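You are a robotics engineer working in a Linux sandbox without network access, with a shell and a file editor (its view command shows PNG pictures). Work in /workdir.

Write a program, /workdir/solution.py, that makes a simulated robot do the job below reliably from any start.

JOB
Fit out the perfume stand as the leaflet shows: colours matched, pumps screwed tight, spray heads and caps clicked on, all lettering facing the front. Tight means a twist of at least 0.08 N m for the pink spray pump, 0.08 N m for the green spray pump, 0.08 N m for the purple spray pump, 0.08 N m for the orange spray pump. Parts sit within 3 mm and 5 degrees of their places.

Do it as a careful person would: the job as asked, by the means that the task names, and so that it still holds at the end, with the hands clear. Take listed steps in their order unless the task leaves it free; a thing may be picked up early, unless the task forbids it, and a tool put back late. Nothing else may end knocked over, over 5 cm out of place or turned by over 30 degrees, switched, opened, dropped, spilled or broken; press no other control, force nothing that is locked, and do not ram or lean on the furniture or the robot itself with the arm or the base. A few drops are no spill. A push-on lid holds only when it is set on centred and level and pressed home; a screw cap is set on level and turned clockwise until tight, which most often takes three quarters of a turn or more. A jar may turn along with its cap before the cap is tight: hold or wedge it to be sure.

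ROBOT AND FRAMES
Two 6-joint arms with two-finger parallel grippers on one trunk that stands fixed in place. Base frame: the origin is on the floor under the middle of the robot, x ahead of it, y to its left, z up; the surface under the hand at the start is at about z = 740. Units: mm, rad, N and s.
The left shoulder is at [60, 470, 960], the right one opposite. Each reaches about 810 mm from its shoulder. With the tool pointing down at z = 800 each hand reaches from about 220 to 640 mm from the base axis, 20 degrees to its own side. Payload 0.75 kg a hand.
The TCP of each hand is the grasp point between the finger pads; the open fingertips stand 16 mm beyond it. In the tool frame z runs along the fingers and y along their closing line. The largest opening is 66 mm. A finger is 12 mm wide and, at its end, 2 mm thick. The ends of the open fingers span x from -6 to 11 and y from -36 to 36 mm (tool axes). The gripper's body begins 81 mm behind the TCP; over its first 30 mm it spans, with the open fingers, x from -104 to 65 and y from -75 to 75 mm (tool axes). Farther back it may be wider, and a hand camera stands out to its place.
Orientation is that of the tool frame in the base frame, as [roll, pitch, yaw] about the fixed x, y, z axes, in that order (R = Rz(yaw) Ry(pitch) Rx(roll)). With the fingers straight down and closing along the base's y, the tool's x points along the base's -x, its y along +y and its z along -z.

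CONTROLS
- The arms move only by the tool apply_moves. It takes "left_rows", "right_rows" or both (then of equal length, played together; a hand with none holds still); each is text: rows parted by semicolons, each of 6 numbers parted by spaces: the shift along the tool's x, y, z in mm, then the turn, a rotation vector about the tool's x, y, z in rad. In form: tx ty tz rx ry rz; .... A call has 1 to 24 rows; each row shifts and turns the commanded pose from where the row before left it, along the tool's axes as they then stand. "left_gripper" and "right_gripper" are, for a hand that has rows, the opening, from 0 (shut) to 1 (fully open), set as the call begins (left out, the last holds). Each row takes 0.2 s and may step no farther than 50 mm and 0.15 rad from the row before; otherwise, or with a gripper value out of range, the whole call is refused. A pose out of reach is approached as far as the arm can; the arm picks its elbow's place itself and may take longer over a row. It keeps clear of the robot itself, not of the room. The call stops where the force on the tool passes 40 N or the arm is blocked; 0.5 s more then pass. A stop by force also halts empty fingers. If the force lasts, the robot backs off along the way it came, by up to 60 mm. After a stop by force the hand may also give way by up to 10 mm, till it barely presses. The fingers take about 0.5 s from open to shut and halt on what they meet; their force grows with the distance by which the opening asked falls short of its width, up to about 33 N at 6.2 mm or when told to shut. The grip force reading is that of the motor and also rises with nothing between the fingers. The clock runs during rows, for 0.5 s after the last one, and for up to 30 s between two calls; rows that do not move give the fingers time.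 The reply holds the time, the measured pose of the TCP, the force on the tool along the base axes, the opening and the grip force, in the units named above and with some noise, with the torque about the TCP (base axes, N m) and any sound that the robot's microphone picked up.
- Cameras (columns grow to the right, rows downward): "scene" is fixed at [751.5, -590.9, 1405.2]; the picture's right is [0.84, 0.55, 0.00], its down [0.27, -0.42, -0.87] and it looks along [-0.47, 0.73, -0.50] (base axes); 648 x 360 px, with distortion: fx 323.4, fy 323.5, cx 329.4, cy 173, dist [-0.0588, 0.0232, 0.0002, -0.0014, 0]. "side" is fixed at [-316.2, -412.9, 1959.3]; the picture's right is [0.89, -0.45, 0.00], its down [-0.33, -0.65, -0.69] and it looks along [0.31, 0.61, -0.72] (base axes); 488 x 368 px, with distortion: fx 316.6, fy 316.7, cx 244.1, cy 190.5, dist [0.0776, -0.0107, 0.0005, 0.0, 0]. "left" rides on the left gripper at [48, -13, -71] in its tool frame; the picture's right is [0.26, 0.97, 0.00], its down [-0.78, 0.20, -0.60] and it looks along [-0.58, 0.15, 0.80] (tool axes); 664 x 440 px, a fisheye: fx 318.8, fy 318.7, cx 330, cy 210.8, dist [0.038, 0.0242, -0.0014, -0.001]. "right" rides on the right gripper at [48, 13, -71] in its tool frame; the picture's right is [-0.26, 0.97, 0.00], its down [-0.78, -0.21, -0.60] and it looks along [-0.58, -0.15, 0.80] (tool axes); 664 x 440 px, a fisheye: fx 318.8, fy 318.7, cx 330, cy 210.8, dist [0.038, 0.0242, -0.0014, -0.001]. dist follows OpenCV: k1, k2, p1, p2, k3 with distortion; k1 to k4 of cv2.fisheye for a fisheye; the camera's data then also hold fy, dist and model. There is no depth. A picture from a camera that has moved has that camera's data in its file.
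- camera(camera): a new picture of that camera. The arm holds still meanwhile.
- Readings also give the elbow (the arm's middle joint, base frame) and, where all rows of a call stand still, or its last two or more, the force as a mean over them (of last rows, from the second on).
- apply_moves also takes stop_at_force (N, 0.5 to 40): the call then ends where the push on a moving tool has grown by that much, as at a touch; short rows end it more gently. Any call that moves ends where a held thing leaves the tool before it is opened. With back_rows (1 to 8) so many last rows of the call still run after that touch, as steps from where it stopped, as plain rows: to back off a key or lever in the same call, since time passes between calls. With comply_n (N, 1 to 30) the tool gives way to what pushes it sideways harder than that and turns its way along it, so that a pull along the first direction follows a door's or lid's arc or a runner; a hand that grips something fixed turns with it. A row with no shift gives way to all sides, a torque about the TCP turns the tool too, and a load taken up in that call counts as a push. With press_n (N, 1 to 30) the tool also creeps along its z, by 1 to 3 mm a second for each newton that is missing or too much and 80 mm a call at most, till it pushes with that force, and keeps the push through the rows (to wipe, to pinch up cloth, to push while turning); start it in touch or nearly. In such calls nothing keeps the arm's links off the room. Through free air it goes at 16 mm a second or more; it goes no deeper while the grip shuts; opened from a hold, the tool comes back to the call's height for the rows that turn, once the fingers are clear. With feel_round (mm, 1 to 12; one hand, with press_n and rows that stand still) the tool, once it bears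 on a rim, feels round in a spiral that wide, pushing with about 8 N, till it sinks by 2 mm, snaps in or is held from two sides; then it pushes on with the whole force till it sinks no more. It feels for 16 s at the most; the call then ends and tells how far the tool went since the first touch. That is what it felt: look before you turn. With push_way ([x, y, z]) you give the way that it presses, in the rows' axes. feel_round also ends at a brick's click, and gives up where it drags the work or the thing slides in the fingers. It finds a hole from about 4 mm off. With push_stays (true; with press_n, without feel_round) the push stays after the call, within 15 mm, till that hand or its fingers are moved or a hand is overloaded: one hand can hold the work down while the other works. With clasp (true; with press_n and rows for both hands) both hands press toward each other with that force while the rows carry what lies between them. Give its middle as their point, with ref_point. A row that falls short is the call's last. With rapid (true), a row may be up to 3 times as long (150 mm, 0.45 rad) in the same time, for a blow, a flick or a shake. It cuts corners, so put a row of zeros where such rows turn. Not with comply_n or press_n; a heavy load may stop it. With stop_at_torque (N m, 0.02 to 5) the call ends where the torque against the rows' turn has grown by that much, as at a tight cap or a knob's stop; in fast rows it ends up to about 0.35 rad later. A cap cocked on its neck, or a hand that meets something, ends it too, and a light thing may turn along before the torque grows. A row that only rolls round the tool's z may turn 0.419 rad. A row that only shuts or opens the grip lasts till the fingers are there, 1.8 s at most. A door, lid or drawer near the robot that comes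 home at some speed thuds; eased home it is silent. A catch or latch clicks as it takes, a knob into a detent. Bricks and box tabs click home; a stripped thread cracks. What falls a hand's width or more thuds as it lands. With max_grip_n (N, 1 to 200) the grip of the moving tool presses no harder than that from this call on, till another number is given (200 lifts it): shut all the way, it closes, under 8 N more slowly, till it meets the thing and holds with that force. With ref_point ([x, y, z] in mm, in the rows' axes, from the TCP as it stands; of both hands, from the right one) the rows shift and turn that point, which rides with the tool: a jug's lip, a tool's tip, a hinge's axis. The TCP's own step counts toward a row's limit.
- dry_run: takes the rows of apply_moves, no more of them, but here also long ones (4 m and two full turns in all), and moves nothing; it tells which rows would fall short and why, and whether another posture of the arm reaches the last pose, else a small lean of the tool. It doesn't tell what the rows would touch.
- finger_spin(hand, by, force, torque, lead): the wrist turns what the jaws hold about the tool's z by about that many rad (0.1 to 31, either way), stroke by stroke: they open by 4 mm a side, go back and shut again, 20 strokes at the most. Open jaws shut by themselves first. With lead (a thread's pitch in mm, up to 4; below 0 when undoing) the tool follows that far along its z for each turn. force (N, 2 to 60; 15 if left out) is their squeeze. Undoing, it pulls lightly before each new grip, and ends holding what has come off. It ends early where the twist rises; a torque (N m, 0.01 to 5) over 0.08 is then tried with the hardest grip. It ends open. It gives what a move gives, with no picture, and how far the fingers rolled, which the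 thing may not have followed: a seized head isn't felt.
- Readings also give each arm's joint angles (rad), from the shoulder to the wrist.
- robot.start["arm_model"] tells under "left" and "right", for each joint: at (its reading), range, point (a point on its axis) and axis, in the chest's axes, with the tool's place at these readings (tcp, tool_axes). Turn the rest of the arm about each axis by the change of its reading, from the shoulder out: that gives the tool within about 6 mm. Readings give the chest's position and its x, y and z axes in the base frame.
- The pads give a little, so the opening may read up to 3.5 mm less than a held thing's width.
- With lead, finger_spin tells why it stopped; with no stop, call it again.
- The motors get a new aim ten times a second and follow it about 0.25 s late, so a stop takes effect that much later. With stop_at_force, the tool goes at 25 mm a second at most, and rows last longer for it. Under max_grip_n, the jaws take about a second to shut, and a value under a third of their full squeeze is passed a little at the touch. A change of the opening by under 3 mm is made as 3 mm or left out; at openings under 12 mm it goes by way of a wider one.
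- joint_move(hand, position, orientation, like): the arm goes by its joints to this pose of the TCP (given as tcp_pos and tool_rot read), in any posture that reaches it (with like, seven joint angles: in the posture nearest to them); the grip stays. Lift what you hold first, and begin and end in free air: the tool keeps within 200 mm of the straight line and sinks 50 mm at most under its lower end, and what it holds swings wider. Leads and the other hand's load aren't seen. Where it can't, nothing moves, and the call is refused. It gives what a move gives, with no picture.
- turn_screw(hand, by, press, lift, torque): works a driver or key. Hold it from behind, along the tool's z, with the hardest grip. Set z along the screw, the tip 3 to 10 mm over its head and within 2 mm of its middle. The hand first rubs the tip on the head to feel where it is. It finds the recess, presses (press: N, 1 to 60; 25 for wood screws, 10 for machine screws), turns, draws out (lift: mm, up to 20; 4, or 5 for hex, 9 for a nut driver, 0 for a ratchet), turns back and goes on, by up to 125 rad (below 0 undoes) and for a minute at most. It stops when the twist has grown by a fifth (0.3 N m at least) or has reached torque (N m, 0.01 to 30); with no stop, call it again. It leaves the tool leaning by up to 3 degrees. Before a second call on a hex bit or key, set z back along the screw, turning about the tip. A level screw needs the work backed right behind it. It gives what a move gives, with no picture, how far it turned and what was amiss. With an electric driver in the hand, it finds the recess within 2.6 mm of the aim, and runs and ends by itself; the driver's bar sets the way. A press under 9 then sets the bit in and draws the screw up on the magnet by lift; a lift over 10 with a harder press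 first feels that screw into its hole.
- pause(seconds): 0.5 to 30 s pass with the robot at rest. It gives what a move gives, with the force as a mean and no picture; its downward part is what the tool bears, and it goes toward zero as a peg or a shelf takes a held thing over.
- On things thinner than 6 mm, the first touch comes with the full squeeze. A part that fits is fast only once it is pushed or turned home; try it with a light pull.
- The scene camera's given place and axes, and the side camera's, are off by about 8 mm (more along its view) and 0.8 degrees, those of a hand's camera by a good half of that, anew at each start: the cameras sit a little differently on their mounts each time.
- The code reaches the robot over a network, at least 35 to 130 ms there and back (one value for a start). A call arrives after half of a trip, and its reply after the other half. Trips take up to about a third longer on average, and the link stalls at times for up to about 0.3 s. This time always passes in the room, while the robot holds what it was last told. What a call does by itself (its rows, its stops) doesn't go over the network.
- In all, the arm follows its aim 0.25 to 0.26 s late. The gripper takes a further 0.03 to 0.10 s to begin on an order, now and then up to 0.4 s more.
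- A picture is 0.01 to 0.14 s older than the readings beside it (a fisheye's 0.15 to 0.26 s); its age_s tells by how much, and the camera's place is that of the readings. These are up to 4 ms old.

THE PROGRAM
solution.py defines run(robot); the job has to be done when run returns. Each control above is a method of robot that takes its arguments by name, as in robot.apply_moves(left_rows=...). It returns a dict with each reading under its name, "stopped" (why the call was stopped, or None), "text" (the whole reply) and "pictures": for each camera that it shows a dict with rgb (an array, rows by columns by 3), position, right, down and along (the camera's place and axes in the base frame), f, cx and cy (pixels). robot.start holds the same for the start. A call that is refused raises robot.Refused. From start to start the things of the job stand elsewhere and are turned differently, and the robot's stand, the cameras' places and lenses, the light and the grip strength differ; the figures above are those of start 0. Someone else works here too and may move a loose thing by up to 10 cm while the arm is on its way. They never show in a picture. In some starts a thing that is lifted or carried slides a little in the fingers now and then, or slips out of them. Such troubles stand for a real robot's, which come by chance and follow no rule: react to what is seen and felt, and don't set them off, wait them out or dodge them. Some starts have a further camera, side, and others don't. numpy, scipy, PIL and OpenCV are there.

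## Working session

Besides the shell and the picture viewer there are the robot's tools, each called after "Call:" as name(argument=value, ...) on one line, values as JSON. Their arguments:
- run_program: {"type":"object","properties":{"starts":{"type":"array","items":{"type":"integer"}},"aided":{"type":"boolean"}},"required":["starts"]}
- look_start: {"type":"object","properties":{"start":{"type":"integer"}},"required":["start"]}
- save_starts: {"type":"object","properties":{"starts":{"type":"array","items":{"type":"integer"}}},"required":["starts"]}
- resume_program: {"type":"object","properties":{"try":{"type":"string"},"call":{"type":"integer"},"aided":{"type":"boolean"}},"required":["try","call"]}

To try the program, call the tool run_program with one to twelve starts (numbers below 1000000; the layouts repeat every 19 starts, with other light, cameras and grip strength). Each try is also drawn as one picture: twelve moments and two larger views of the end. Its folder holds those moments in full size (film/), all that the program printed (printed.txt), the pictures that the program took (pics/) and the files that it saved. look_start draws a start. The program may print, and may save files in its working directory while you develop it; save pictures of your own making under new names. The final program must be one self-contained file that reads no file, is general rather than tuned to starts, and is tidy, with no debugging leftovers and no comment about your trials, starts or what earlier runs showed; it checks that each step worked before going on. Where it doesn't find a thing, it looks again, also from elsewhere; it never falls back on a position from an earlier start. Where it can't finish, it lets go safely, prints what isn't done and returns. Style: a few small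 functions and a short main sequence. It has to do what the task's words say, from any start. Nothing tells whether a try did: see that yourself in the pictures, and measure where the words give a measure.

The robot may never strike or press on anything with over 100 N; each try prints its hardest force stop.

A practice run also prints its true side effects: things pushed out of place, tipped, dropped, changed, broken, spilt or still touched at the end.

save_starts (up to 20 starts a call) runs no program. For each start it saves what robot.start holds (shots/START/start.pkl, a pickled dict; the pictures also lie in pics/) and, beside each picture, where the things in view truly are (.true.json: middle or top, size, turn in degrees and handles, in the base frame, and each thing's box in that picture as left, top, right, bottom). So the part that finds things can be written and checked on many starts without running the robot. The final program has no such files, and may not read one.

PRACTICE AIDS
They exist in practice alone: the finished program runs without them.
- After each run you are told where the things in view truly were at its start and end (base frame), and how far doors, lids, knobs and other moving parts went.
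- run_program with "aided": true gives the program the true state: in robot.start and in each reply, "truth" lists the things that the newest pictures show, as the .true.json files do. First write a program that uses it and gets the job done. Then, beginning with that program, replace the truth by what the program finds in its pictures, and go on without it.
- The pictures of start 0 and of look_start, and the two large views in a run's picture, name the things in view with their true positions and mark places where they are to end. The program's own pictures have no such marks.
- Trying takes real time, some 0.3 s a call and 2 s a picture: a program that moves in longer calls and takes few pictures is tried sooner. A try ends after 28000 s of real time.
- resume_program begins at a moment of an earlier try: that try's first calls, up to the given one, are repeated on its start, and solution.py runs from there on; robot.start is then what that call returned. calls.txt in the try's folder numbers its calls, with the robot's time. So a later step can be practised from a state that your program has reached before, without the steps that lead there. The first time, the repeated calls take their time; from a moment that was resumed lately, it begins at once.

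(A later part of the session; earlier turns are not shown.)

```bash
cd /workdir && grep -v -E " (glide|lead) " runs/020_start57/trace.txt | cut -c1-200
```

```text
c59 t106 v28 identify pink bottle ([541.08 402.65 740.76] [-0. -0.  1.]) [ 1.07 -4.73 -0.02  0.  ]
c59 t106 v28 identify green bottle ([354.1  369.92 748.48] [-0. -0.  1.]) [ 1.73 -1.59  0.    0.  ]
c59 t106 v28 identify purple bottle ([478.23 332.38 748.16] [-0. -0.  1.]) [ 6.75  0.    0.   -7.4 ]
c59 t106 v28 identify orange bottle ([366.61 310.99 748.82] [ 0. -0.  1.]) [ 0.66 -7.08 -3.17  0.  ]
c59 t106 v28 identify pink pump ([ 491.43 -135.66  803.26] [-0. -0.  1.]) [0.5]
c59 t106 v28 identify green pump ([ 491.58 -226.    802.82] [0. 0. 1.]) [0.5]
c59 t106 v28 identify purple pump ([491.39 -90.64 802.84] [-0. -0.  1.]) [0.5]
c59 t106 v28 identify orange pump ([ 491.18 -180.77  803.57] [ 0. -0.  1.]) [0.5]
c59 t106 v28 identify pink head ([ 352.12 -226.03  749.45] [0. 0. 1.]) [ 0.5 -0.5]
c59 t106 v28 identify green head ([351.41 -91.18 748.48] [0. 0. 1.]) [ 0.5  -2.72]
c59 t106 v28 identify purple head ([ 352.04 -181.23  747.86] [0. 0. 1.]) [ 0.5  -2.19]
c59 t106 v28 identify orange head ([ 351.67 -135.97  748.75] [-0.  0.  1.]) [ 0.5  -1.82]
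c59 t106 v28 identify pink cap ([ 417.14 -180.91  748.08] [ 0. -0.  1.]) [ 0.5  -4.24]
c59 t106 v28 identify green cap ([ 416.75 -135.93  748.29] [-0.  0.  1.]) [ 0.5  -7.99]
c59 t106 v28 identify purple cap ([ 417.8  -226.49  746.74] [-0.  0.  1.]) [ 0.5  -5.66]
c59 t106 v28 identify orange cap ([416.32 -90.64 748.95] [-0.  0.  1.]) [ 0.5  -6.66]
c59 t106 v28 identify gold plate ([312.63 358.84 749.81] [0. 0. 1.]) [ 0.38 -0.51]
c59 t106 v28 SURVEYED 46 cpu 31.51
c59 t106 v28 plan 1.50
c59 t106 v28 TRANSFER pink bottle left lean [10.04 10.  ] True [413.79  10.11 750.  ]
c64 t143 v30 locate pink bottle [ 0.33  0.56 -0.05] [ 0.03 -0.02  0.82] 1.47
c69 t151 v30 grip 31.30 25.20
c75 t161 v32 hold pink bottle [-0.49  0.14  0.73] [ 0.07  0.74 -0.04] [0.74] 398 31.30
c75 t161 v32 stand [ 0.13  0.09 -0.07] [ 0.    0.01 -0.13] 0.86 106
c77 t162 v33 hold pink bottle [-0.18 -0.1   0.22] [0.41 0.19 0.48] [0.85] 205 31.30
c84 t170 v33 push 3 0.82 (3.30 -3.30 8.60) 0
c88 t174 v34 stack pink bottle [-0.33 -0.15  1.66] 0.54 0.54 174
c88 t174 v34 plan 0.50
c88 t174 v34 TRANSFER green bottle left lean [0.04 0.  ] True [394.43  63.79 749.93]
c92 t180 v36 locate green bottle [ 0.17  0.23 -0.6 ] [-0.07  0.    0.42] 1.85
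c97 t188 v36 grip 31.30 25.20
c103 t202 v38 hold green bottle [-0.39  0.25  4.51] [0.23 1.52 0.45] [0.82] 398 31.30
c103 t202 v38 stand [-0.35 -0.07 -0.25] [-0.    0.    0.18] 0.93 277
c105 t203 v39 hold green bottle [-0.05  0.13  0.1 ] [-0.47  0.01  0.34] [0.76] 200 31.30
c111 t211 v39 push 3 0.32 (-2.50 2.60 9.60) 0
c115 t215 v40 stack green bottle [0.54 0.21 2.12] 0.77 0.77 177
c115 t215 v40 plan 0.50
c115 t215 v40 TRANSFER purple bottle left lean [0.08 0.  ] True [374.71 117.29 749.68]
c119 t221 v42 locate purple bottle [-0.15  0.04  0.21] [-0.03  0.07 -1.33] 1.99
c124 t228 v42 grip 31.30 24.90
c129 t236 v44 hold purple bottle [-0.22  0.1   0.56] [0.47 0.25 0.05] [0.9] 400 31.30
c129 t236 v44 stand [ 0.28  0.41 -0.14] [-0.    0.   -0.09] 0.86 276
c131 t239 v45 hold purple bottle [-0.07  0.08  0.17] [-0.16  0.11  0.27] [0.96] 202 31.30
c137 t246 v45 push 3 0.46 (-0.80 1.10 8.70) 0
c141 t250 v46 stack purple bottle [-0.02  0.01  1.35] 0.76 0.76 177
c143 t254 v47 inspect orange bottle True [ 1.66 -7.08 -3.17  0.  ]
c143 t254 v47 plan 0.40
c143 t254 v47 TRANSFER orange bottle left lean [0.13 0.  ] True [355.65 171.34 749.54]
c147 t259 v49 locate orange bottle [ 0.05  0.26 -0.49] [ 0.04  0.03 -0.78] 1.86
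c152 t266 v49 grip 31.30 24.80
c157 t274 v51 hold orange bottle [-0.42  0.28  0.6 ] [-0.65  0.27  0.1 ] [0.64] 399 31.30
c157 t274 v51 stand [-0.12 -0.54  0.02] [-0.03 -0.01 -0.02] 0.93 162
c159 t275 v52 hold orange bottle [-0.02 -0.04  0.07] [ 0.18  0.16 -0.39] [0.8] 203 31.30
c166 t283 v52 push 3 0.09 (3.00 -1.70 11.50) 0
c170 t287 v53 stack orange bottle [-0.27 -0.1   2.34] 0.81 0.81 178
c170 t287 v53 plan 1.70
c170 t287 v53 TRANSFER pink pump right lean [10. 10.] True [413.66   9.99 812.56]
c175 t298 v55 locate pink pump [-0.51 -0.88 -0.95] [-0.01 -0.02 -2.2 ] 1.69
c180 t305 v55 grip 18.50 25.30
c185 t311 v57 hold pink pump [ 0.07 -0.26  0.7 ] [ 0.39 -1.33  0.04] [0.85] 226 18.50
c185 t311 v57 stand [ 0.11 -0.21  0.18] [0.03 0.04 0.12] 0.99 240
c185 t311 v57 stack pink bottle [-0.53 -0.3   0.58] 0.62 0.62 235
c187 t313 v58 hold pink pump [-0.04 -0.02  0.06] [ 0.18 -0.28  0.01] [0.9] 106 18.50
c196 t324 v58 push 2 -0.68 (-10.20 -14.80 2.70) 0
c200 t329 v59 stack pink pump [-1.02  0.2   2.79] 0.66 0.97 35
c200 t329 v59 SCREW pink pump left 0
c206 t343 v61 stand [0.32 0.23 0.18] [-0.02  0.02 -0.13] 0.94 158
c206 t343 v61 stack pink pump [-0.4   0.65  0.34] 0.51 0.62 60
c211 t354 v61 grip 18.70 24.70
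c212 t359 v61 stroke 303.67 0.02 18.70 [ 0.32  0.52 -1.54] 
c215 t366 v61 grip 18.50 24.90
c216 t371 v61 stroke 571.51 0.23 18.50 [-0.46  0.01 -2.53] 
c219 t374 v62 stack pink pump [ 1.58 -0.2   1.38] 0.48 0.28 25
c219 t374 v62 plan 2.70
c219 t374 v62 TRANSFER green pump right lean [20. 20.] True [394.71  63.62 812.92]
c224 t385 v64 locate green pump [-0.61 -0.96 -1.86] [-0.01 -0.01 -2.66] 1.69
c229 t392 v64 grip 22.10 24.60
c229 t392 v64 TROUBLE the fingers did not close well on the green pump 
c232 t397 v64 plan 2.70
c232 t397 v64 TRANSFER green pump right lean [20. 20.] True [394.71  63.62 812.92]
c236 t401 v66 locate green pump [1.24 0.06 0.85] [-0.   -0.02  0.8 ] 1.64
c242 t408 v66 grip 22.10 24.40
c242 t408 v66 TROUBLE the fingers did not close well on the green pump 
c245 t413 v66 plan 4.10
c245 t413 v66 TRANSFER purple pump right lean [30.01 30.  ] True [375.35 117.23 812.92]
c249 t417 v68 locate purple pump [-0.79 -1.03 -0.96] [-0.   -0.01  0.56] 1.62
c254 t425 v68 grip 18.50 25.40
c259 t432 v70 hold purple pump [-1.09 -0.31 -0.13] [0.4  0.36 0.01] [0.87] 289 18.50
c259 t432 v70 stand [ 0.05  0.31 -0.12] [0.01 0.01 0.03] 0.94 117
c259 t432 v70 stack purple bottle [-0.   -0.01  1.01] 0.79 0.79 189
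c261 t434 v71 hold purple pump [-0.03 -0.    0.05] [ 0.11 -0.01  0.  ] [0.88] 147 18.50
c271 t446 v71 push 2 -0.85 (0.00 -1.70 8.20) 0
c275 t450 v72 stack purple pump [0.15 0.2  0.37] 0.69 0.78 54
c275 t450 v72 SCREW purple pump left 0
c280 t462 v74 stand [-0.27 -0.13 -0.23] [-0.01 -0.    0.  ] 0.88 232
c280 t462 v74 stack purple pump [-0.34 -0.07 -0.23] 0.74 0.94 52
c285 t472 v74 grip 18.90 24.90
c286 t478 v74 stroke 303.67 0.10 18.70 [-1.97 -0.35 -2.22] 
c293 t489 v74 grip 18.70 24.40
c294 t494 v74 stroke 571.51 0.18 18.70 [-0.56 -0.13 -2.08] 
c297 t497 v75 stack purple pump [0.81 0.44 1.64] 0.84 1.00 26
c297 t497 v75 plan 6.20
c297 t497 v75 TRANSFER orange pump right lean [40. 40.] True [355.73 171.   812.58]
c303 t512 v77 locate orange pump [-0.94 -1.03 -1.21] [ 0.01 -0.   -0.09] 1.03
c309 t520 v77 grip 22.10 24.70
c309 t520 v77 TROUBLE the fingers did not close well on the orange pump 
c312 t524 v77 plan 6.30
c312 t524 v77 TRANSFER orange pump right lean [40. 40.] True [355.73 171.   812.58]
c316 t528 v79 locate orange pump [ 1.43 -0.66 -0.09] [ 0.   -0.   -0.52] 1.02
c321 t536 v79 grip 22.10 25.00
c321 t536 v79 TROUBLE the fingers did not close well on the orange pump 
c324 t540 v79 plan 2.80
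c324 t540 v79 TRANSFER green pump right lean [20.02 20.  ] True [394.51  63.79 812.58]
c328 t546 v81 locate green pump [-0.29 -1.13 -0.43] [-0.01 -0.01 -0.87] 1.69
c333 t553 v81 grip 18.50 25.00
c338 t560 v83 hold green pump [-0.72 -0.32  0.18] [ 0.27  0.26 -0.01] [0.84] 250 18.50
c338 t560 v83 stand [ 0.1   0.47 -0.33] [0.02 0.03 0.11] 0.98 180
c338 t560 v83 stack green bottle [-0.09 -0.43  1.03] 0.87 0.87 231
c340 t562 v84 hold green pump [-0.02 -0.02 -0.05] [-0.13  0.38  0.01] [0.91] 126 18.50
c352 t574 v86 hold green pump [-0.06  0.    0.11] [ 0.02 -0.27  0.01] [0.9] 252 18.50
c352 t574 v86 stand [-0.15 -0.33  0.03] [ 0.03  0.03 -0.02] 0.98 190
c352 t574 v86 stack green bottle [-0.1   0.14 -0.  ] 0.87 0.87 226
c354 t575 v87 hold green pump [ 0.03 -0.01 -0.07] [ 0.06 -0.03  0.01] [0.93] 126 18.50
c366 t587 v89 hold green pump [-0.03  0.02  0.08] [-0.06 -0.06  0.01] [0.88] 250 18.50
c366 t587 v89 stand [ 0.03  0.08 -0.19] [ 0.05  0.02 -0.02] 0.98 185
c366 t587 v89 stack green bottle [-0.02 -0.06  0.31] 0.88 0.88 225
c368 t589 v90 hold green pump [-0.01 -0.02 -0.03] [0.06 0.06 0.  ] [0.94] 126 18.50
c378 t600 v90 push 2 -0.64 (-1.30 -1.40 6.80) 0
c382 t605 v91 stack green pump [ 0.15 -0.59  0.92] 0.66 0.74 47
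c382 t605 v91 SCREW green pump left 0
c387 t617 v93 stand [ 0.25 -0.36  0.57] [-0.01  0.02 -0.06] 0.90 192
c387 t617 v93 stack green pump [-0.03  0.2  -0.13] 0.80 0.90 52
c392 t628 v93 grip 18.70 24.60
c393 t633 v93 stroke 303.67 0.00 18.50 [-0.26 -0.03 -3.99] 
c400 t645 v93 grip 18.70 25.30
c401 t649 v93 stroke 571.51 0.13 18.70 [-0.22  0.41 -2.81] 
c409 t662 v93 grip 18.50 25.10
c410 t663 v93 stroke 617.35 0.19 17.80 [-2.04 -2.38 -1.33] 
c413 t666 v94 stack green pump [-0.61 -0.45  2.55] 0.73 0.86 22
c413 t666 v94 plan 7.00
c413 t666 v94 TRANSFER orange pump right lean [40.01 40.  ] True [355.95 170.85 812.66]
c418 t678 v96 locate orange pump [-0.75 -0.85  0.04] [ 0.01 -0.    0.72] 1.12
c423 t685 v96 grip 21.80 25.20
c423 t685 v96 TROUBLE the fingers did not close well on the orange pump 
c426 t689 v96 plan 6.40
c426 t689 v96 TRANSFER orange pump right lean [40.01 40.  ] True [355.95 170.85 812.66]
c430 t693 v98 locate orange pump [-1.32 -0.14  0.75] [ 0.   -0.01  0.03] 0.99
c435 t700 v98 grip 18.70 25.40
c440 t708 v100 hold orange pump [-0.58 -0.17  0.89] [-0.13  0.74  0.04] [0.77] 302 18.70
c440 t708 v100 stand [0.32 0.46 0.45] [-0.    0.01  0.06] 1.00 35
c440 t708 v100 stack orange bottle [ 0.25  0.   -0.05] 0.71 0.71 97
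c442 t710 v101 hold orange pump [-0.24 -0.03  0.14] [ 0.01 -0.1   0.02] [0.74] 163 18.70
c456 t727 v103 hold orange pump [-0.06 -0.02  0.02] [-0.02  0.2   0.04] [0.76] 320 18.70
c456 t727 v103 stand [-0.11  0.01  0.39] [0.   0.01 0.1 ] 1.00 35
c456 t727 v103 stack orange bottle [0.19 0.5  0.31] 0.76 0.76 111
c458 t729 v104 hold orange pump [-0.09 -0.    0.06] [ 0.03 -0.16  0.01] [0.75] 163 18.70
c460 t731 v104 TROUBLE the right hand did not get to its place 
c464 t737 v105 hold orange pump [-0.26 -0.    0.2 ] [ 0.03 -0.25  0.  ] [0.67] 161 18.70
c474 t748 v105 push 2 1.38 (3.00 1.50 7.30) 0
c477 t753 v105 plan 6.90
c477 t753 v105 TRANSFER orange pump right lean [40.7  39.99] True [356.38 171.73 813.75]
c482 t762 v107 locate orange pump [ 0.21  0.12 -0.24] [ 0.01  0.   -0.73] 1.05
c487 t770 v107 grip 18.50 24.60
c492 t777 v109 hold orange pump [ 0.16 -0.24 -0.17] [0.04 0.84 0.01] [0.81] 320 18.50
c492 t777 v109 stand [ 0.   -0.04 -0.39] [ 0.    0.01 -0.23] 0.96 28
c492 t777 v109 stack orange bottle [-0.14  0.02 -0.03] 0.80 0.80 86
c494 t779 v110 hold orange pump [-0.13 -0.02  0.07] [-0.   -0.08  0.01] [0.8] 170 18.50
c505 t790 v112 hold orange pump [ 0.11  0.02 -0.02] [0.01 0.1  0.03] [0.76] 330 18.50
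c505 t790 v112 stand [ 0.15  0.19 -0.41] [-0.    0.01  0.09] 1.00 28
c505 t790 v112 stack orange bottle [ 0.07  0.17 -0.01] 0.76 0.76 89
c507 t792 v113 hold orange pump [-0.1  -0.02  0.03] [-0.02 -0.14  0.01] [0.79] 169 18.50
c517 t805 v113 push 2 0.62 (2.70 6.50 7.20) 0
c521 t809 v114 stack orange pump [0.73 1.04 1.2 ] 0.72 0.69 58
c521 t809 v114 SCREW orange pump left 0
c526 t820 v116 stand [-0.86 -0.36  0.12] [-0.03  0.01  0.03] 0.88 264
c526 t820 v116 stack orange pump [-0.13 -0.01  0.32] 0.83 0.96 54
c531 t831 v116 grip 18.70 24.70
c532 t836 v116 stroke 303.67 0.04 18.50 [-0.85 -0.4  -3.5 ] 
c539 t848 v116 grip 18.70 24.50
c540 t853 v116 stroke 571.51 0.21 18.50 [ 0.98  0.57 -2.56] 
c543 t856 v117 stack orange pump [ 0.86 -0.3   2.71] 0.83 1.00 24
c543 t856 v117 plan 1.90
c543 t856 v117 TRANSFER pink head right lean [10.    9.96] True [412.87  10.66 828.43]
c549 t869 v119 locate pink head [-3.    0.25 -1.44] [-0.    0.    1.84] 1.06
c554 t876 v119 grip 12.20 24.80
c559 t884 v121 hold pink head [-0.44 -0.18 -0.97] [-0.21 -2.11 -0.01] [1.] 58 12.20
c559 t884 v121 stand [-0.01 -0.39 -0.41] [0.06 0.05 0.03] 1.00 250
c559 t884 v121 stack pink pump [ 0.76 -0.08 -0.64] 0.61 0.47 43
c561 t885 v122 hold pink head [ 0.15 -0.01 -0.08] [-0.12 -0.44  0.  ] [1.] 29 12.20
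c566 t892 v122 TEXT None heard: snap
c566 t892 v122 push 9 -0.50 (6.40 8.10 16.60) 1
c570 t896 v123 stack pink head [-1.46 -0.81  1.55] 0.47 0.10 20
c574 t900 v125 stand [ 0.12 -0.21  0.12] [0.02 0.03 0.02] 0.98 224
c574 t900 v125 stack pink head [ 0.24 -0.13  0.3 ] 0.50 0.04 23
c574 t900 v125 TROUBLE the pink head is not in its seat 
c588 t930 v130 identify pink head None [ 0.5 -0.5]
c613 t969 v142 identify pink head None [ 0.5 -0.5]
c613 t969 v142 TROUBLE the pink head is not to be seen 
c616 t975 v142 plan 2.90
c616 t975 v142 TRANSFER green head right lean [19.99 20.  ] True [394.21  63.14 828.43]
c620 t981 v144 locate green head [ 3.24  5.74 -1.09] [ 0.    0.01 -1.17] 2.06
c626 t989 v144 grip 11.80 25.20
c631 t996 v146 hold green head [-0.61 -0.07 -0.62] [-0.02 -1.01 -0.  ] [1.] 54 11.80
c631 t996 v146 stand [0.06 0.26 0.18] [0.01 0.03 0.01] 0.98 181
c631 t996 v146 stack green pump [ 0.07  0.16 -0.57] 0.77 0.65 54
c633 t998 v147 hold green head [-0.13 -0.08  0.16] [-0.02 -0.46 -0.  ] [1.] 28 11.80
c638 t1004 v147 TEXT None heard: snap
c638 t1004 v147 push 9 -0.54 (7.10 11.90 14.10) 2
c642 t1008 v148 stack green head [-0.08 -0.13  1.28] 0.78 0.96 23
c642 t1008 v148 plan 4.70
c642 t1008 v148 TRANSFER purple head right lean [30.   30.04] True [374.65 117.   828.18]
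c646 t1013 v150 locate purple head [-0.09  6.84 -0.11] [0.   0.01 0.56] 1.95
c651 t1021 v150 grip 12.20 24.80
c657 t1031 v152 hold purple head [-0.75 -0.15 -0.94] [ 0.17  0.13 -0.01] [0.84] 50 11.80
c657 t1031 v152 stand [ 0.04 -0.16 -0.27] [-0.02 -0.   -0.12] 0.92 205
c657 t1031 v152 stack purple pump [0.23 0.17 0.33] 0.67 0.77 35
c659 t1034 v153 hold purple head [-0.02 -0.   -0.04] [-0.    0.02 -0.  ] [ 0.13  0.1   0.1   0.1  -0.1   0.1  -0.1  -0.1   0.03] 4 11.80
c664 t1040 v153 TEXT None heard: snap
c664 t1040 v153 push 9 0.61 (5.80 10.10 14.60) 3
c668 t1045 v154 stack purple head [-0.65 -0.21  0.73] 0.78 0.00 0
c672 t1049 v156 stand [ 0.09 -0.01  0.12] [ 0.   -0.01 -0.02] 0.97 229
c672 t1049 v156 stack purple head [-0.15 -0.37  0.44] 0.59 1.00 12
c672 t1049 v156 plan 5.90
c672 t1049 v156 TRANSFER orange head left lean [30.   29.95] True [356.02 171.37 827.78]
c678 t1066 v158 locate orange head [2.07 4.28 0.42] [0.   0.01 0.37] 1.70
c683 t1074 v158 grip 12.00 25.50
c690 t1089 v160 hold orange head [ 1.13 -0.16 -1.77] [-0.16  1.81  0.  ] [0.79] 52 12.00
c690 t1089 v160 stand [-0.08  0.16  0.54] [0.01 0.01 0.04] 0.93 108
c690 t1089 v160 stack orange pump [-0.14 -1.01  0.48] 0.71 1.00 41
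c692 t1092 v161 hold orange head [-0. -0. -0.] [-0.  0. -0.] [ 0.  -0.1 -0.1 -0.1 -0.1 -0.1 -0.1 -0.1 -0.1] 0 12.00
c697 t1098 v161 TEXT None heard: snap
c697 t1098 v161 push 9 -1.44 (1.50 -3.20 18.40) 1
c701 t1102 v162 stack orange head [-0.09  0.15  0.32] 0.97 0.00 0
c705 t1106 v164 stand [-0.19  0.23  0.01] [-0.01 -0.02 -0.04] 0.95 261
c705 t1106 v164 stack orange head [-0.04 -0.16 -0.6 ] 0.73 1.00 16
c715 t1125 v169 identify pink head None [ 0.5 -0.5]
c740 t1162 v181 identify pink head None [ 0.5 -0.5]
c740 t1162 v181 TROUBLE the pink head is not to be seen 
c754 t1190 v186 identify pink head None [ 0.5 -0.5]
c779 t1228 v198 identify pink head None [ 0.5 -0.5]
c779 t1228 v198 TROUBLE the pink head is not to be seen 
c793 t1256 v203 identify pink head None [ 0.5 -0.5]
c819 t1296 v215 identify pink head None [ 0.5 -0.5]
c819 t1296 v215 TROUBLE the pink head is not to be seen 
c833 t1328 v220 identify pink head None [ 0.5 -0.5]
c859 t1367 v232 identify pink head None [ 0.5 -0.5]
c859 t1367 v232 TROUBLE the pink head is not to be seen 
c873 t1399 v237 identify pink head None [ 0.5 -0.5]
c898 t1438 v249 identify pink head None [ 0.5 -0.5]
c898 t1438 v249 TROUBLE the pink head is not to be seen 
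c912 t1466 v254 identify pink head None [ 0.5 -0.5]
c938 t1506 v266 identify pink head None [ 0.5 -0.5]
c938 t1506 v266 TROUBLE the pink head is not to be seen 
c941 t1512 v266 plan 2.90
c941 t1512 v266 TRANSFER green cap right lean [19.99 20.03] True [394.12  63.76 810.64]
c945 t1517 v268 locate green cap [ 1.7   2.65 -0.35] [ 0.    0.01 -2.46] 2.09
c950 t1525 v268 grip 26.00 18.70
c955 t1532 v270 hold green cap [ 0.12 -0.05  2.7 ] [-0.52 -0.34 -0.07] [0.99] 208 26.00
c955 t1532 v270 stand [ 0.24  0.43 -1.  ] [0.01 0.02 0.13] 0.96 165
c955 t1532 v270 stack green head [ 0.1  -0.17 -0.36] 0.79 0.73 45
c957 t1533 v271 hold green cap [-0.03 -0.    0.05] [ 0.04 -0.02 -0.02] [0.99] 97 26.00
c970 t1547 v273 hold green cap [-0.31  0.12 -0.46] [ 0.61  6.73 -0.04] [0.98] 208 26.00
c970 t1547 v273 stand [ 0.13 -0.09  0.37] [-0.    0.03 -0.02] 0.93 165
c970 t1547 v273 stack green head [0.01 0.43 0.84] 0.83 0.89 44
c972 t1549 v274 hold green cap [-0.32 -0.05  0.07] [0.04 0.68 0.  ] [1.] 104 26.00
c984 t1561 v276 hold green cap [-0.43  0.03 -0.09] [0.29 3.82 0.03] [0.99] 212 26.00
c984 t1561 v276 stand [ 0.19 -0.04 -0.17] [0.02 0.   0.01] 0.95 144
c984 t1561 v276 stack green head [ 0.03 -0.54 -0.57] 0.86 0.90 49
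c986 t1563 v277 hold green cap [-0.17 -0.03  0.01] [ 0.04  0.34 -0.  ] [0.99] 106 26.00
c993 t1572 v277 TEXT None heard: snap
c993 t1572 v277 push 9 -3.02 (9.20 11.50 14.50) 4
c997 t1576 v278 stack green cap [-0.02  0.47  0.42] 0.83 0.93 73
c997 t1576 v278 plan 4.40
c997 t1576 v278 TRANSFER purple cap right lean [29.98 30.06] True [375.1  117.33 810.75]
c1001 t1582 v280 locate purple cap [-1.69  4.1   0.38] [-0.04  0.01  2.46] 2.09
c1006 t1590 v280 grip 25.00 20.30
c1011 t1598 v282 hold purple cap [ 1.84 -0.02  1.66] [-0.91 -1.88  0.02] [0.75] 203 25.00
c1011 t1598 v282 stand [ 0.31  0.24 -0.19] [0.   0.01 0.04] 0.99 79
c1011 t1598 v282 stack purple head [-0.06 -0.21 -0.6 ] 0.82 0.97 40
c1013 t1600 v283 hold purple cap [ 0.41 -0.03 -0.14] [-0.19 -0.43  0.03] [0.85] 94 25.00
c1021 t1610 v283 TEXT None heard: snap
c1021 t1610 v283 push 9 0.39 (5.60 8.20 13.10) 5
c1025 t1614 v284 stack purple cap [0.72 0.06 0.45] 0.70 0.79 68
c1025 t1614 v284 plan 6.10
c1025 t1614 v284 TRANSFER orange cap left lean [30.02 29.87] True [356.13 171.04 809.42]
c1032 t1634 v286 locate orange cap [4.58 3.82 0.04] [-0.01  0.03 -0.05] 1.58
c1037 t1642 v286 grip 25.00 20.00
c1044 t1656 v288 hold orange cap [-0.81 -0.15 -0.23] [-0.06  1.44  0.01] [0.96] 131 25.00
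c1044 t1656 v288 stand [-0.92 -0.81  1.27] [-0.   -0.   -0.16] 0.93 117
c1044 t1656 v288 stack orange head [ 0.02  0.06 -0.1 ] 0.66 1.00 15
c1046 t1659 v289 hold orange cap [0.07 0.01 0.03] [0.03 0.35 0.02] [0.99] 67 25.00
c1053 t1667 v289 TEXT None heard: snap
c1053 t1667 v289 push 9 -0.32 (-1.90 3.90 17.20) 2
c1057 t1672 v290 stack orange cap [ 0.15 -0.08  0.77] 0.89 1.00 34
c1057 t1672 v290 plan 4.10
c1057 t1672 v290 TRANSFER gold plate left lean [14.99 15.  ] True [422.14 103.92 761.38]
c1061 t1678 v292 locate gold plate [ 1.01  0.15 -3.01] [-0.01  0.05  0.01] 2.61
c1066 t1685 v292 grip 2.10 25.00
c1072 t1696 v294 hold gold plate [-0.01  0.28  0.87] [-1.03 -0.92  0.29] [0.81] 257 2.10
c1072 t1696 v294 stand [-0.12  0.2  -0.77] [-0.   -0.01  0.05] 0.93 100
c1074 t1698 v295 hold gold plate [-0.   -0.09 -0.53] [ 0.46  0.42 -0.21] [0.99] 128 2.10
c1084 t1709 v297 hold gold plate [-0.    0.11  0.65] [-0.58 -0.5   0.14] [0.76] 254 2.10
c1084 t1709 v297 stand [ 0.33 -0.26  0.57] [ 0.01 -0.02 -0.01] 0.93 105
c1086 t1711 v298 hold gold plate [-0.   -0.09 -0.57] [ 0.48  0.62 -0.16] [0.95] 128 2.10
c1096 t1722 v300 hold gold plate [-0.    0.1   0.55] [-0.52 -0.46  0.13] [0.8] 258 2.10
c1096 t1722 v300 stand [ 0.05  0.29 -0.35] [ 0.01 -0.02  0.05] 0.95 101
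c1098 t1724 v301 hold gold plate [-0.   -0.12 -0.61] [ 0.55  0.87 -0.16] [0.98] 129 2.10
c1108 t1735 v303 hold gold plate [-0.    0.07  0.62] [-0.5  -0.6  -0.01] [0.71] 255 2.10
c1108 t1735 v303 stand [-0.14 -0.05 -0.19] [ 0.01 -0.   -0.02] 0.95 118
c1110 t1737 v304 hold gold plate [-0.   -0.05 -0.42] [ 0.32  0.9  -0.07] [0.91] 128 2.10
c1120 t1748 v306 hold gold plate [-0.    0.14  0.54] [-0.59 -0.17  0.05] [0.82] 254 2.10
c1120 t1748 v306 stand [-0.04  0.32  0.08] [ 0.   -0.01  0.06] 0.96 103
c1122 t1750 v307 hold gold plate [-0.   -0.14 -0.61] [ 0.6   0.78 -0.13] [0.95] 126 2.10
c1132 t1761 v309 hold gold plate [-0.   0.1  0.4] [-0.41 -0.11  0.13] [0.79] 253 2.10
c1132 t1761 v309 stand [ 0.03 -0.45  0.04] [ 0.   -0.01 -0.14] 0.95 103
c1134 t1763 v310 hold gold plate [-0.   -0.11 -0.56] [ 0.5   0.57 -0.17] [0.98] 128 2.10
c1140 t1771 v310 TROUBLE the gold plate does not go into its seat 
c1145 t1781 v311 hold gold plate [-0.02 -0.53 -1.5 ] [ 1.55  1.98 -0.21] [0.87] 125 2.10
c1147 t1783 v312 hold gold plate [-0.    0.14  0.3 ] [-0.46  0.    0.16] [0.63] 125 2.10
c1151 t1787 v312 TROUBLE the gold plate does not go into its rest 
c1155 t1791 v313 hold gold plate [-0.01  0.13  0.28] [-0.51  0.86  0.85] [0.63] 121 2.10
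c1160 t1797 v313 push 3 -1.49 (-1.30 1.70 5.40) 2
c1163 t1801 v313 TIME UP
c1163 t1801 v313 END cpu 81.27 (pink head pink cap gold plate)
```

View /workdir/runs/020_start57/film.png

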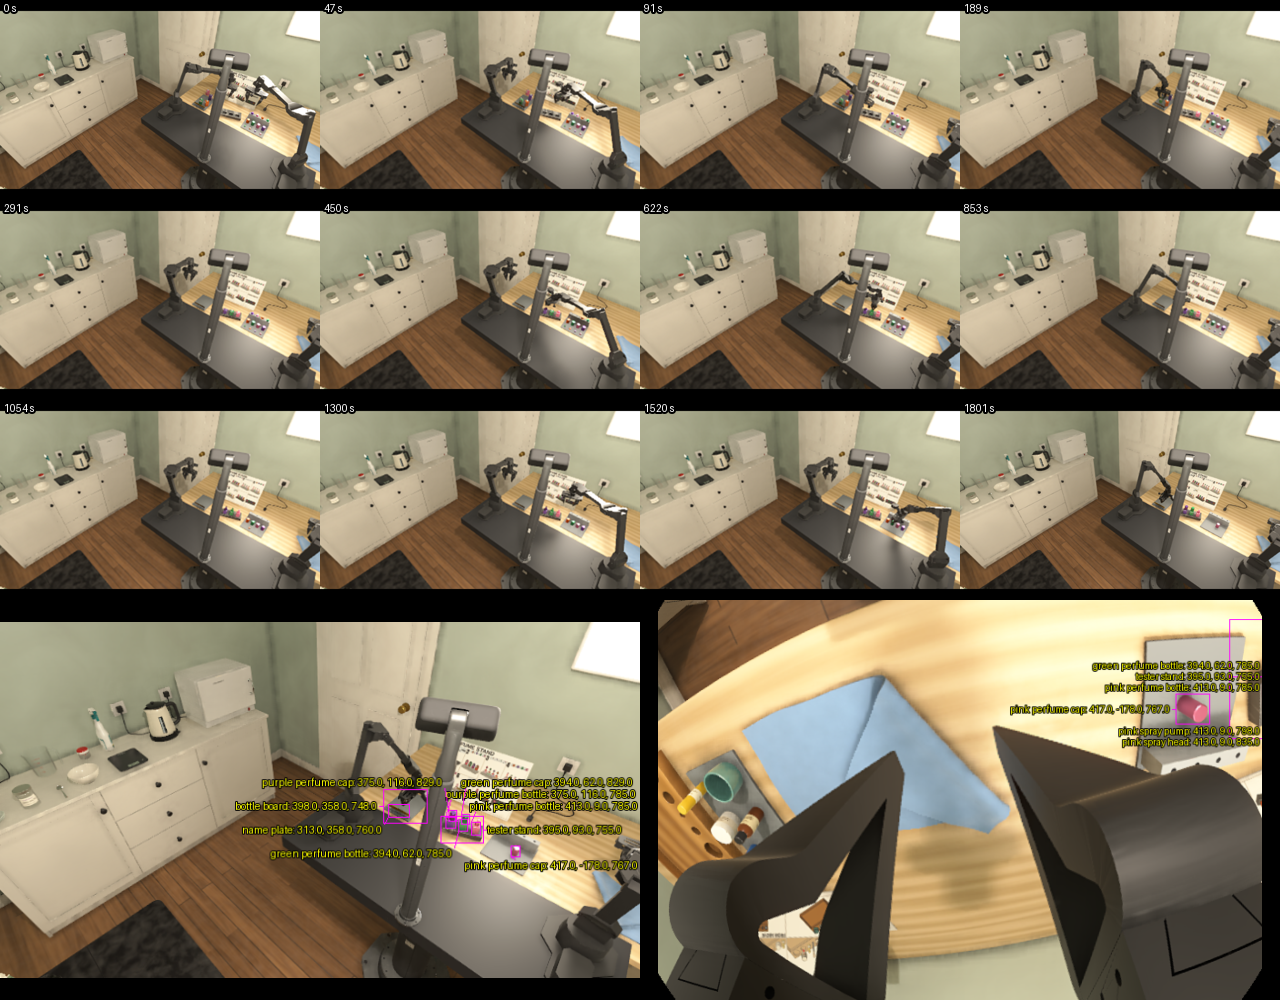

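```bash
cd /workdir && grep -v -E " (glide|lead|hold|stand|identify|plan) " runs/020_start59/trace.txt | cut -c1-170 | awk 'NR<=95'
```

```text
c59 t99 v28 SURVEYED 37 cpu 30.28
c59 t99 v28 TRANSFER pink bottle left lean [15.06 15.  ] False [305.  40. 740.]
c65 t140 v30 locate pink bottle [-0.51 -1.78  1.37] [ 0.   -0.02  0.84] 2.09
c70 t147 v30 grip 31.20 23.00
c81 t168 v32 push 2 -2.59 (1.50 -5.00 5.70) 0
c84 t172 v32 TRANSFER pink bottle right lean [19.57 20.  ] True [476.8  -32.92 750.  ]
c89 t184 v34 locate pink bottle [0.52 1.02 3.8 ] [ 0.1   0.03 -0.56] 0.86
c94 t190 v34 grip 31.50 24.00
c108 t206 v37 push 3 0.52 (-2.80 -1.60 7.90) 0
c112 t209 v38 stack pink bottle [ 0.26 -0.42  2.8 ] 0.57 0.57 179
c115 t217 v39 inspect green bottle True [ 1.5  -4.03 -0.2   0.  ]
c115 t217 v39 TRANSFER green bottle left lean [30.99 60.  ] True [482.02  23.43 749.78]
c119 t223 v41 locate green bottle [ 0.64 -0.3  -3.23] [ 0.85 -0.32 -0.39] 1.77
c124 t230 v41 grip 31.50 22.90
c151 t264 v47 push 3 0.54 (-15.60 10.20 10.90) 0
c155 t268 v48 stack green bottle [-0.26 -1.16  0.22] 0.41 0.41 120
c155 t268 v48 TRANSFER purple bottle left lean [4.84 5.  ] True [487.62  78.4  750.35]
c160 t278 v50 locate purple bottle [-0.07 -0.41 -0.14] [-0.04 -0.05 -0.91] 1.97
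c166 t286 v50 grip 31.20 24.20
c180 t307 v53 push 3 0.34 (-3.80 3.30 8.60) 0
c184 t311 v54 stack purple bottle [-0.15  0.44  2.14] 0.81 0.81 159
c184 t311 v54 TRANSFER orange bottle left lean [0.17 0.  ] True [492.45 137.41 749.36]
c188 t318 v56 locate orange bottle [ 0.5   0.34 -1.5 ] [ 0.02 -0.05 -0.7 ] 1.93
c194 t326 v56 grip 31.50 23.10
c222 t357 v62 push 3 -0.92 (9.60 -8.00 10.70) 0
c226 t361 v63 stack orange bottle [ 0.68 -0.37  3.64] 0.81 0.81 165
c226 t361 v63 TRANSFER pink pump right lean [14.99 15.  ] True [477.46 -32.98 813.03]
c231 t372 v65 locate pink pump [-0.11 -0.38 -0.26] [ 0.    0.01 -1.04] 1.39
c236 t379 v65 grip 18.80 23.50
c241 t386 v67 stack pink bottle [ 0.03 -0.54  0.99] 0.69 0.69 231
c255 t399 v70 stack pink bottle [-0.36  0.03  0.71] 0.63 0.63 237
c268 t410 v73 stack pink bottle [ 0.16 -0.14  0.02] 0.69 0.69 232
c279 t422 v74 push 2 -0.50 (-3.40 -1.90 5.30) 0
c283 t426 v75 stack pink pump [-0.94 -0.34  1.74] 0.61 0.84 45
c283 t426 v75 SCREW pink pump right 4
c287 t429 v77 stack pink pump [-0.85 -0.01  0.21] 0.58 0.62 64
c292 t439 v77 grip 18.50 30.20
c293 t445 v77 stroke 303.67 0.06 18.20 [-0.61 -2.12  0.44] 
c301 t457 v77 grip 18.20 29.70
c302 t462 v77 stroke 571.51 0.21 18.20 [-1.26  1.7   0.92] 
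c305 t465 v78 stack pink pump [1.01 0.4  1.79] 0.54 1.00 22
c305 t465 v78 TRANSFER green pump right lean [29.98 30.  ] True [482.42  23.45 811.54]
c309 t471 v80 locate green pump [-1.23  0.14 -0.21] [ 0.01 -0.01  0.37] 1.77
c314 t478 v80 grip 18.50 23.60
c319 t485 v82 stack green bottle [-0.47 -1.25  1.09] 0.88 0.88 188
c330 t497 v83 push 2 0.37 (-0.40 0.40 7.80) 0
c334 t501 v84 stack green pump [-0.06  1.22  0.34] 0.82 0.72 53
c334 t501 v84 SCREW green pump left 7
c340 t514 v86 stack green pump [-0.47  1.66 -0.01] 0.48 0.42 59
c344 t522 v86 TROUBLE the left hand did not get to its place 
c347 t526 v86 SCREW green pump left 7
c352 t534 v88 stack green pump [-0.15  0.04  0.19] 0.57 0.67 57
c358 t546 v88 grip 18.20 30.10
c359 t551 v88 stroke 303.67 0.05 18.20 [-0.14 -0.02 -2.67] 
c366 t562 v88 grip 18.50 30.00
c367 t567 v88 stroke 571.51 0.23 18.50 [-0.89 -0.51 -1.  ] 
c370 t570 v89 stack green pump [ 1.06 -2.1   1.19] 0.54 0.80 20
c370 t570 v89 TRANSFER purple pump right lean [40. 40.] True [487.51  80.94 812.61]
c376 t583 v91 locate purple pump [-1.68 -0.87 -0.48] [ 0.01 -0.    0.76] 1.74
c382 t590 v91 grip 22.00 23.30
c382 t590 v91 TROUBLE the fingers did not close well on the purple pump 
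c385 t595 v91 TRANSFER purple pump right lean [40.01 40.  ] True [487.51  80.94 812.61]
c389 t598 v93 locate purple pump [ 1.47  0.33 -0.21] [0.01 0.   0.84] 1.67
c394 t605 v93 grip 22.00 23.30
c394 t605 v93 TROUBLE the fingers did not close well on the purple pump 
c397 t610 v93 TRANSFER orange pump right lean [50. 50.] True [492.7  137.71 812.61]
c401 t617 v95 locate orange pump [-0.83 -1.27 -1.23] [ 0.02 -0.    0.92] 1.76
c406 t624 v95 grip 18.80 23.80
c411 t632 v97 stack orange bottle [1.17 0.36 0.59] 0.93 0.93 74
c423 t646 v98 push 2 -0.00 (1.40 -0.70 5.20) 0
c427 t649 v99 stack orange pump [0.52 0.11 1.9 ] 0.92 0.90 69
c427 t649 v99 SCREW orange pump left 0
c433 t663 v101 stack orange pump [-1.44 -0.24  0.  ] 0.73 0.73 44
c438 t672 v101 grip 18.50 30.20
c439 t678 v101 stroke 303.67 0.02 18.50 [ 0.42  0.07 -1.5 ] 
c447 t690 v101 grip 18.20 30.30
c448 t694 v101 stroke 571.51 0.28 18.20 [ 1.6   0.66 -2.35] 
c451 t697 v102 stack orange pump [-0.29 -1.2   0.6 ] 0.49 1.00 21
c451 t697 v102 TRANSFER purple pump right lean [40. 40.] True [487.22  80.71 813.07]
c456 t709 v104 locate purple pump [-0.6  -0.09  0.42] [0.   0.   0.06] 1.53
c461 t717 v104 grip 18.50 24.00
c466 t724 v106 stack purple bottle [-0.11  0.01  0.91] 0.95 0.95 110
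c482 t741 v109 stack purple bottle [1.16 0.39 0.61] 0.07 0.07 88
c482 t741 v109 TROUBLE the purple bottle is not in its seat 
c488 t750 v110 TROUBLE the right hand did not get to its place 
c494 t756 v111 TROUBLE the right hand did not get to its place 
c500 t762 v112 TROUBLE the right hand did not get to its place 
c506 t768 v113 TROUBLE the right hand did not get to its place 
c512 t774 v114 TROUBLE the right hand did not get to its place 
c518 t780 v115 TROUBLE the right hand did not get to its place 
c524 t786 v116 TROUBLE the right hand did not get to its place 
c530 t792 v117 TROUBLE the right hand did not get to its place 
c536 t798 v118 TROUBLE the right hand did not get to its place 
c542 t804 v119 TROUBLE the right hand did not get to its place 
c548 t810 v120 TROUBLE the right hand did not get to its place 
```

```bash
cd /workdir && awk '{c=substr($1,2)+0} c>=456 && c<=494' runs/020_start59/trace.txt | cut -c1-200; cat show.py; echo; awk '{c=substr($1,2)+0} c>=219 && c<=243' runs/020_start57/trace.txt | cut -c1-200
```

```text
c456 t709 v104 locate purple pump [-0.6  -0.09  0.42] [0.   0.   0.06] 1.53
c458 t712 v104 lead [ 1.08  1.68 17.56]
c459 t713 v104 glide [ -2.22  -6.43 -13.96] [1.   2.41 0.45]
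c460 t714 v104 glide [-1.73 -3.3  -8.38] [0.75 0.2  0.02]
c461 t717 v104 grip 18.50 24.00
c466 t724 v106 hold purple pump [ 0.01 -0.1   3.25] [-0.16  1.45  0.  ] [0.83] 332 18.50
c466 t724 v106 stand [ 0.44  0.61 -0.67] [0.   0.   0.14] 0.96 54
c466 t724 v106 stack purple bottle [-0.11  0.01  0.91] 0.95 0.95 110
c468 t726 v107 hold purple pump [ 0.01 -0.   -0.01] [ 0.06 -0.11 -0.  ] [0.78] 166 18.50
c469 t727 v107 lead [ 0.85  3.05 17.63]
c470 t728 v107 glide [-1.26 -3.92 -6.19] [0.01 2.63 2.75]
c471 t729 v107 glide [-0.12 -3.17 -8.73] [-0.01  0.24  0.05]
c472 t730 v107 glide [ -0.54  -1.41 -13.43] [ 0.93 -0.02  0.49]
c473 t731 v107 glide [ -3.84   0.38 -18.86] [ 0.04 -0.02 -3.77]
c474 t732 v107 glide [ 2.35 -1.94 -8.21] [ 0.42 -0.25 -0.37]
c475 t734 v107 glide [ 0.4   5.03 -6.25] [-0.04 -1.25 -1.59]
c476 t735 v107 glide [ -0.21  -4.37 -15.82] [0.97 2.01 4.45]
c482 t741 v109 hold purple pump [ 0.57  0.1  -0.11] [-0.34 -1.14  0.01] [ 0.38  0.23  0.23  0.27  0.23  0.1  -0.04  0.03 -0.04] 339 18.50
c482 t741 v109 stand [ 0.98  0.97 -0.38] [0.   0.   0.29] 0.53 45
c482 t741 v109 stack purple bottle [1.16 0.39 0.61] 0.07 0.07 88
c482 t741 v109 TROUBLE the purple bottle is not in its seat 
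c486 t748 v110 hold purple pump [ 0.97 -0.02  0.16] [ 0.19 -0.37  0.01] [ 0.27  0.17  0.14  0.12  0.04  0.15 -0.04 -0.01 -0.04] 175 18.50
c487 t749 v110 lead [ 1.38  0.62 18.63]
c488 t750 v110 glide [ -5.19   0.06 -15.13] [3.38 1.4  5.74]
c488 t750 v110 TROUBLE the right hand did not get to its place 
c492 t754 v111 hold purple pump [ 1.22  0.13 -0.23] [0.14 0.01 0.03] [ 0.31  0.19  0.16  0.14  0.04  0.16 -0.04 -0.03 -0.03] 175 18.50
c493 t755 v111 lead [ 1.23 -0.59 18.57]
c494 t756 v111 glide [ -4.16  -2.33 -15.27] [1.91 1.6  5.67]
c494 t756 v111 TROUBLE the right hand did not get to its place 
# show.py run part mm view... : crops round a part with its believed outline and the labels
from dev import *
PAL=np.array([(180,100,255),(0,200,0),(200,0,130),(0,128,255),(0,215,255),(140,180,210),(110,110,110),(255,255,255),(0,0,0)],'u1')
def loadw(run):
    D,arms,views=load(run)
    for a,w in zip(arms.values(),D['white']): a.white=w
    return D,arms,views
def tiles(D,views,name,mm,ids,size=300,pose=None):
    col,kind=name.split();p=Part(kind,col);ims=[];lab=[]
    for i in ids:
        v=views[i];d=D['views'][i]
        P=pose if pose is not None else (v.arm.tool(v.joints)@d['hold'] if d['held']==name else d['poses'][name][0])
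        if P is None: P=next(x['poses'][name][0] for x in D['views'][i::-1]+D['views'][i:] if x['poses'][name][0] is not None)
        p.pose=P
        im=draw(v,part_edges([v],col,p.pieces)(P,2),2)
        ims.append(crop(v,p.middle(),mm,size,im,2));cv2.putText(ims[-1],str(i),(3,14),0,.5,(0,0,255),1)
        v.labels_at(np.zeros(2));L=PAL[np.where(v.free>0,v.labels['all'],8)]
        lab.append(crop(v,p.middle(),mm,size,L))
    return np.vstack([np.hstack(ims),np.hstack(lab)])
if __name__=='__main__':
    rows=[]
    for spec in sys.argv[1:]:
        run,name,mm,ids=spec.split(':');D,arms,views=loadw(run);rows.append(tiles(D,views,name.replace('_',' '),float(mm),list(map(int,ids.split(',')))))
    W=max(r.shape[1] for r in rows)
    cv2.imwrite('v/show.png',np.vstack([np.pad(r,((0,0),(0,W-r.shape[1]),(0,0))) for r in rows]))

c219 t374 v62 stack pink pump [ 1.58 -0.2   1.38] 0.48 0.28 25
c219 t374 v62 plan 2.70
c219 t374 v62 TRANSFER green pump right lean [20. 20.] True [394.71  63.62 812.92]
c224 t385 v64 locate green pump [-0.61 -0.96 -1.86] [-0.01 -0.01 -2.66] 1.69
c226 t388 v64 lead [ 0.96  2.35 17.74]
c227 t389 v64 glide [ 0.68 -3.74 -9.7 ] [ 0.54  0.34 -0.74]
c228 t390 v64 glide [-1.44 -1.01 -7.21] [0.19 0.1  0.78]
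c229 t392 v64 grip 22.10 24.60
c229 t392 v64 TROUBLE the fingers did not close well on the green pump 
c232 t397 v64 plan 2.70
c232 t397 v64 TRANSFER green pump right lean [20. 20.] True [394.71  63.62 812.92]
c236 t401 v66 locate green pump [1.24 0.06 0.85] [-0.   -0.02  0.8 ] 1.64
c238 t403 v66 lead [ 1.25  0.88 18.35]
c239 t404 v66 glide [  0.36  -2.25 -10.33] [ 0.3   0.46 -1.25]
c240 t405 v66 glide [-1.22 -1.07 -6.71] [0.5  0.61 1.74]
c241 t406 v66 glide [-0.6  -0.65 -2.21] [ 0.05  0.43 -0.16]
c242 t408 v66 grip 22.10 24.40
c242 t408 v66 TROUBLE the fingers did not close well on the green pump 
```

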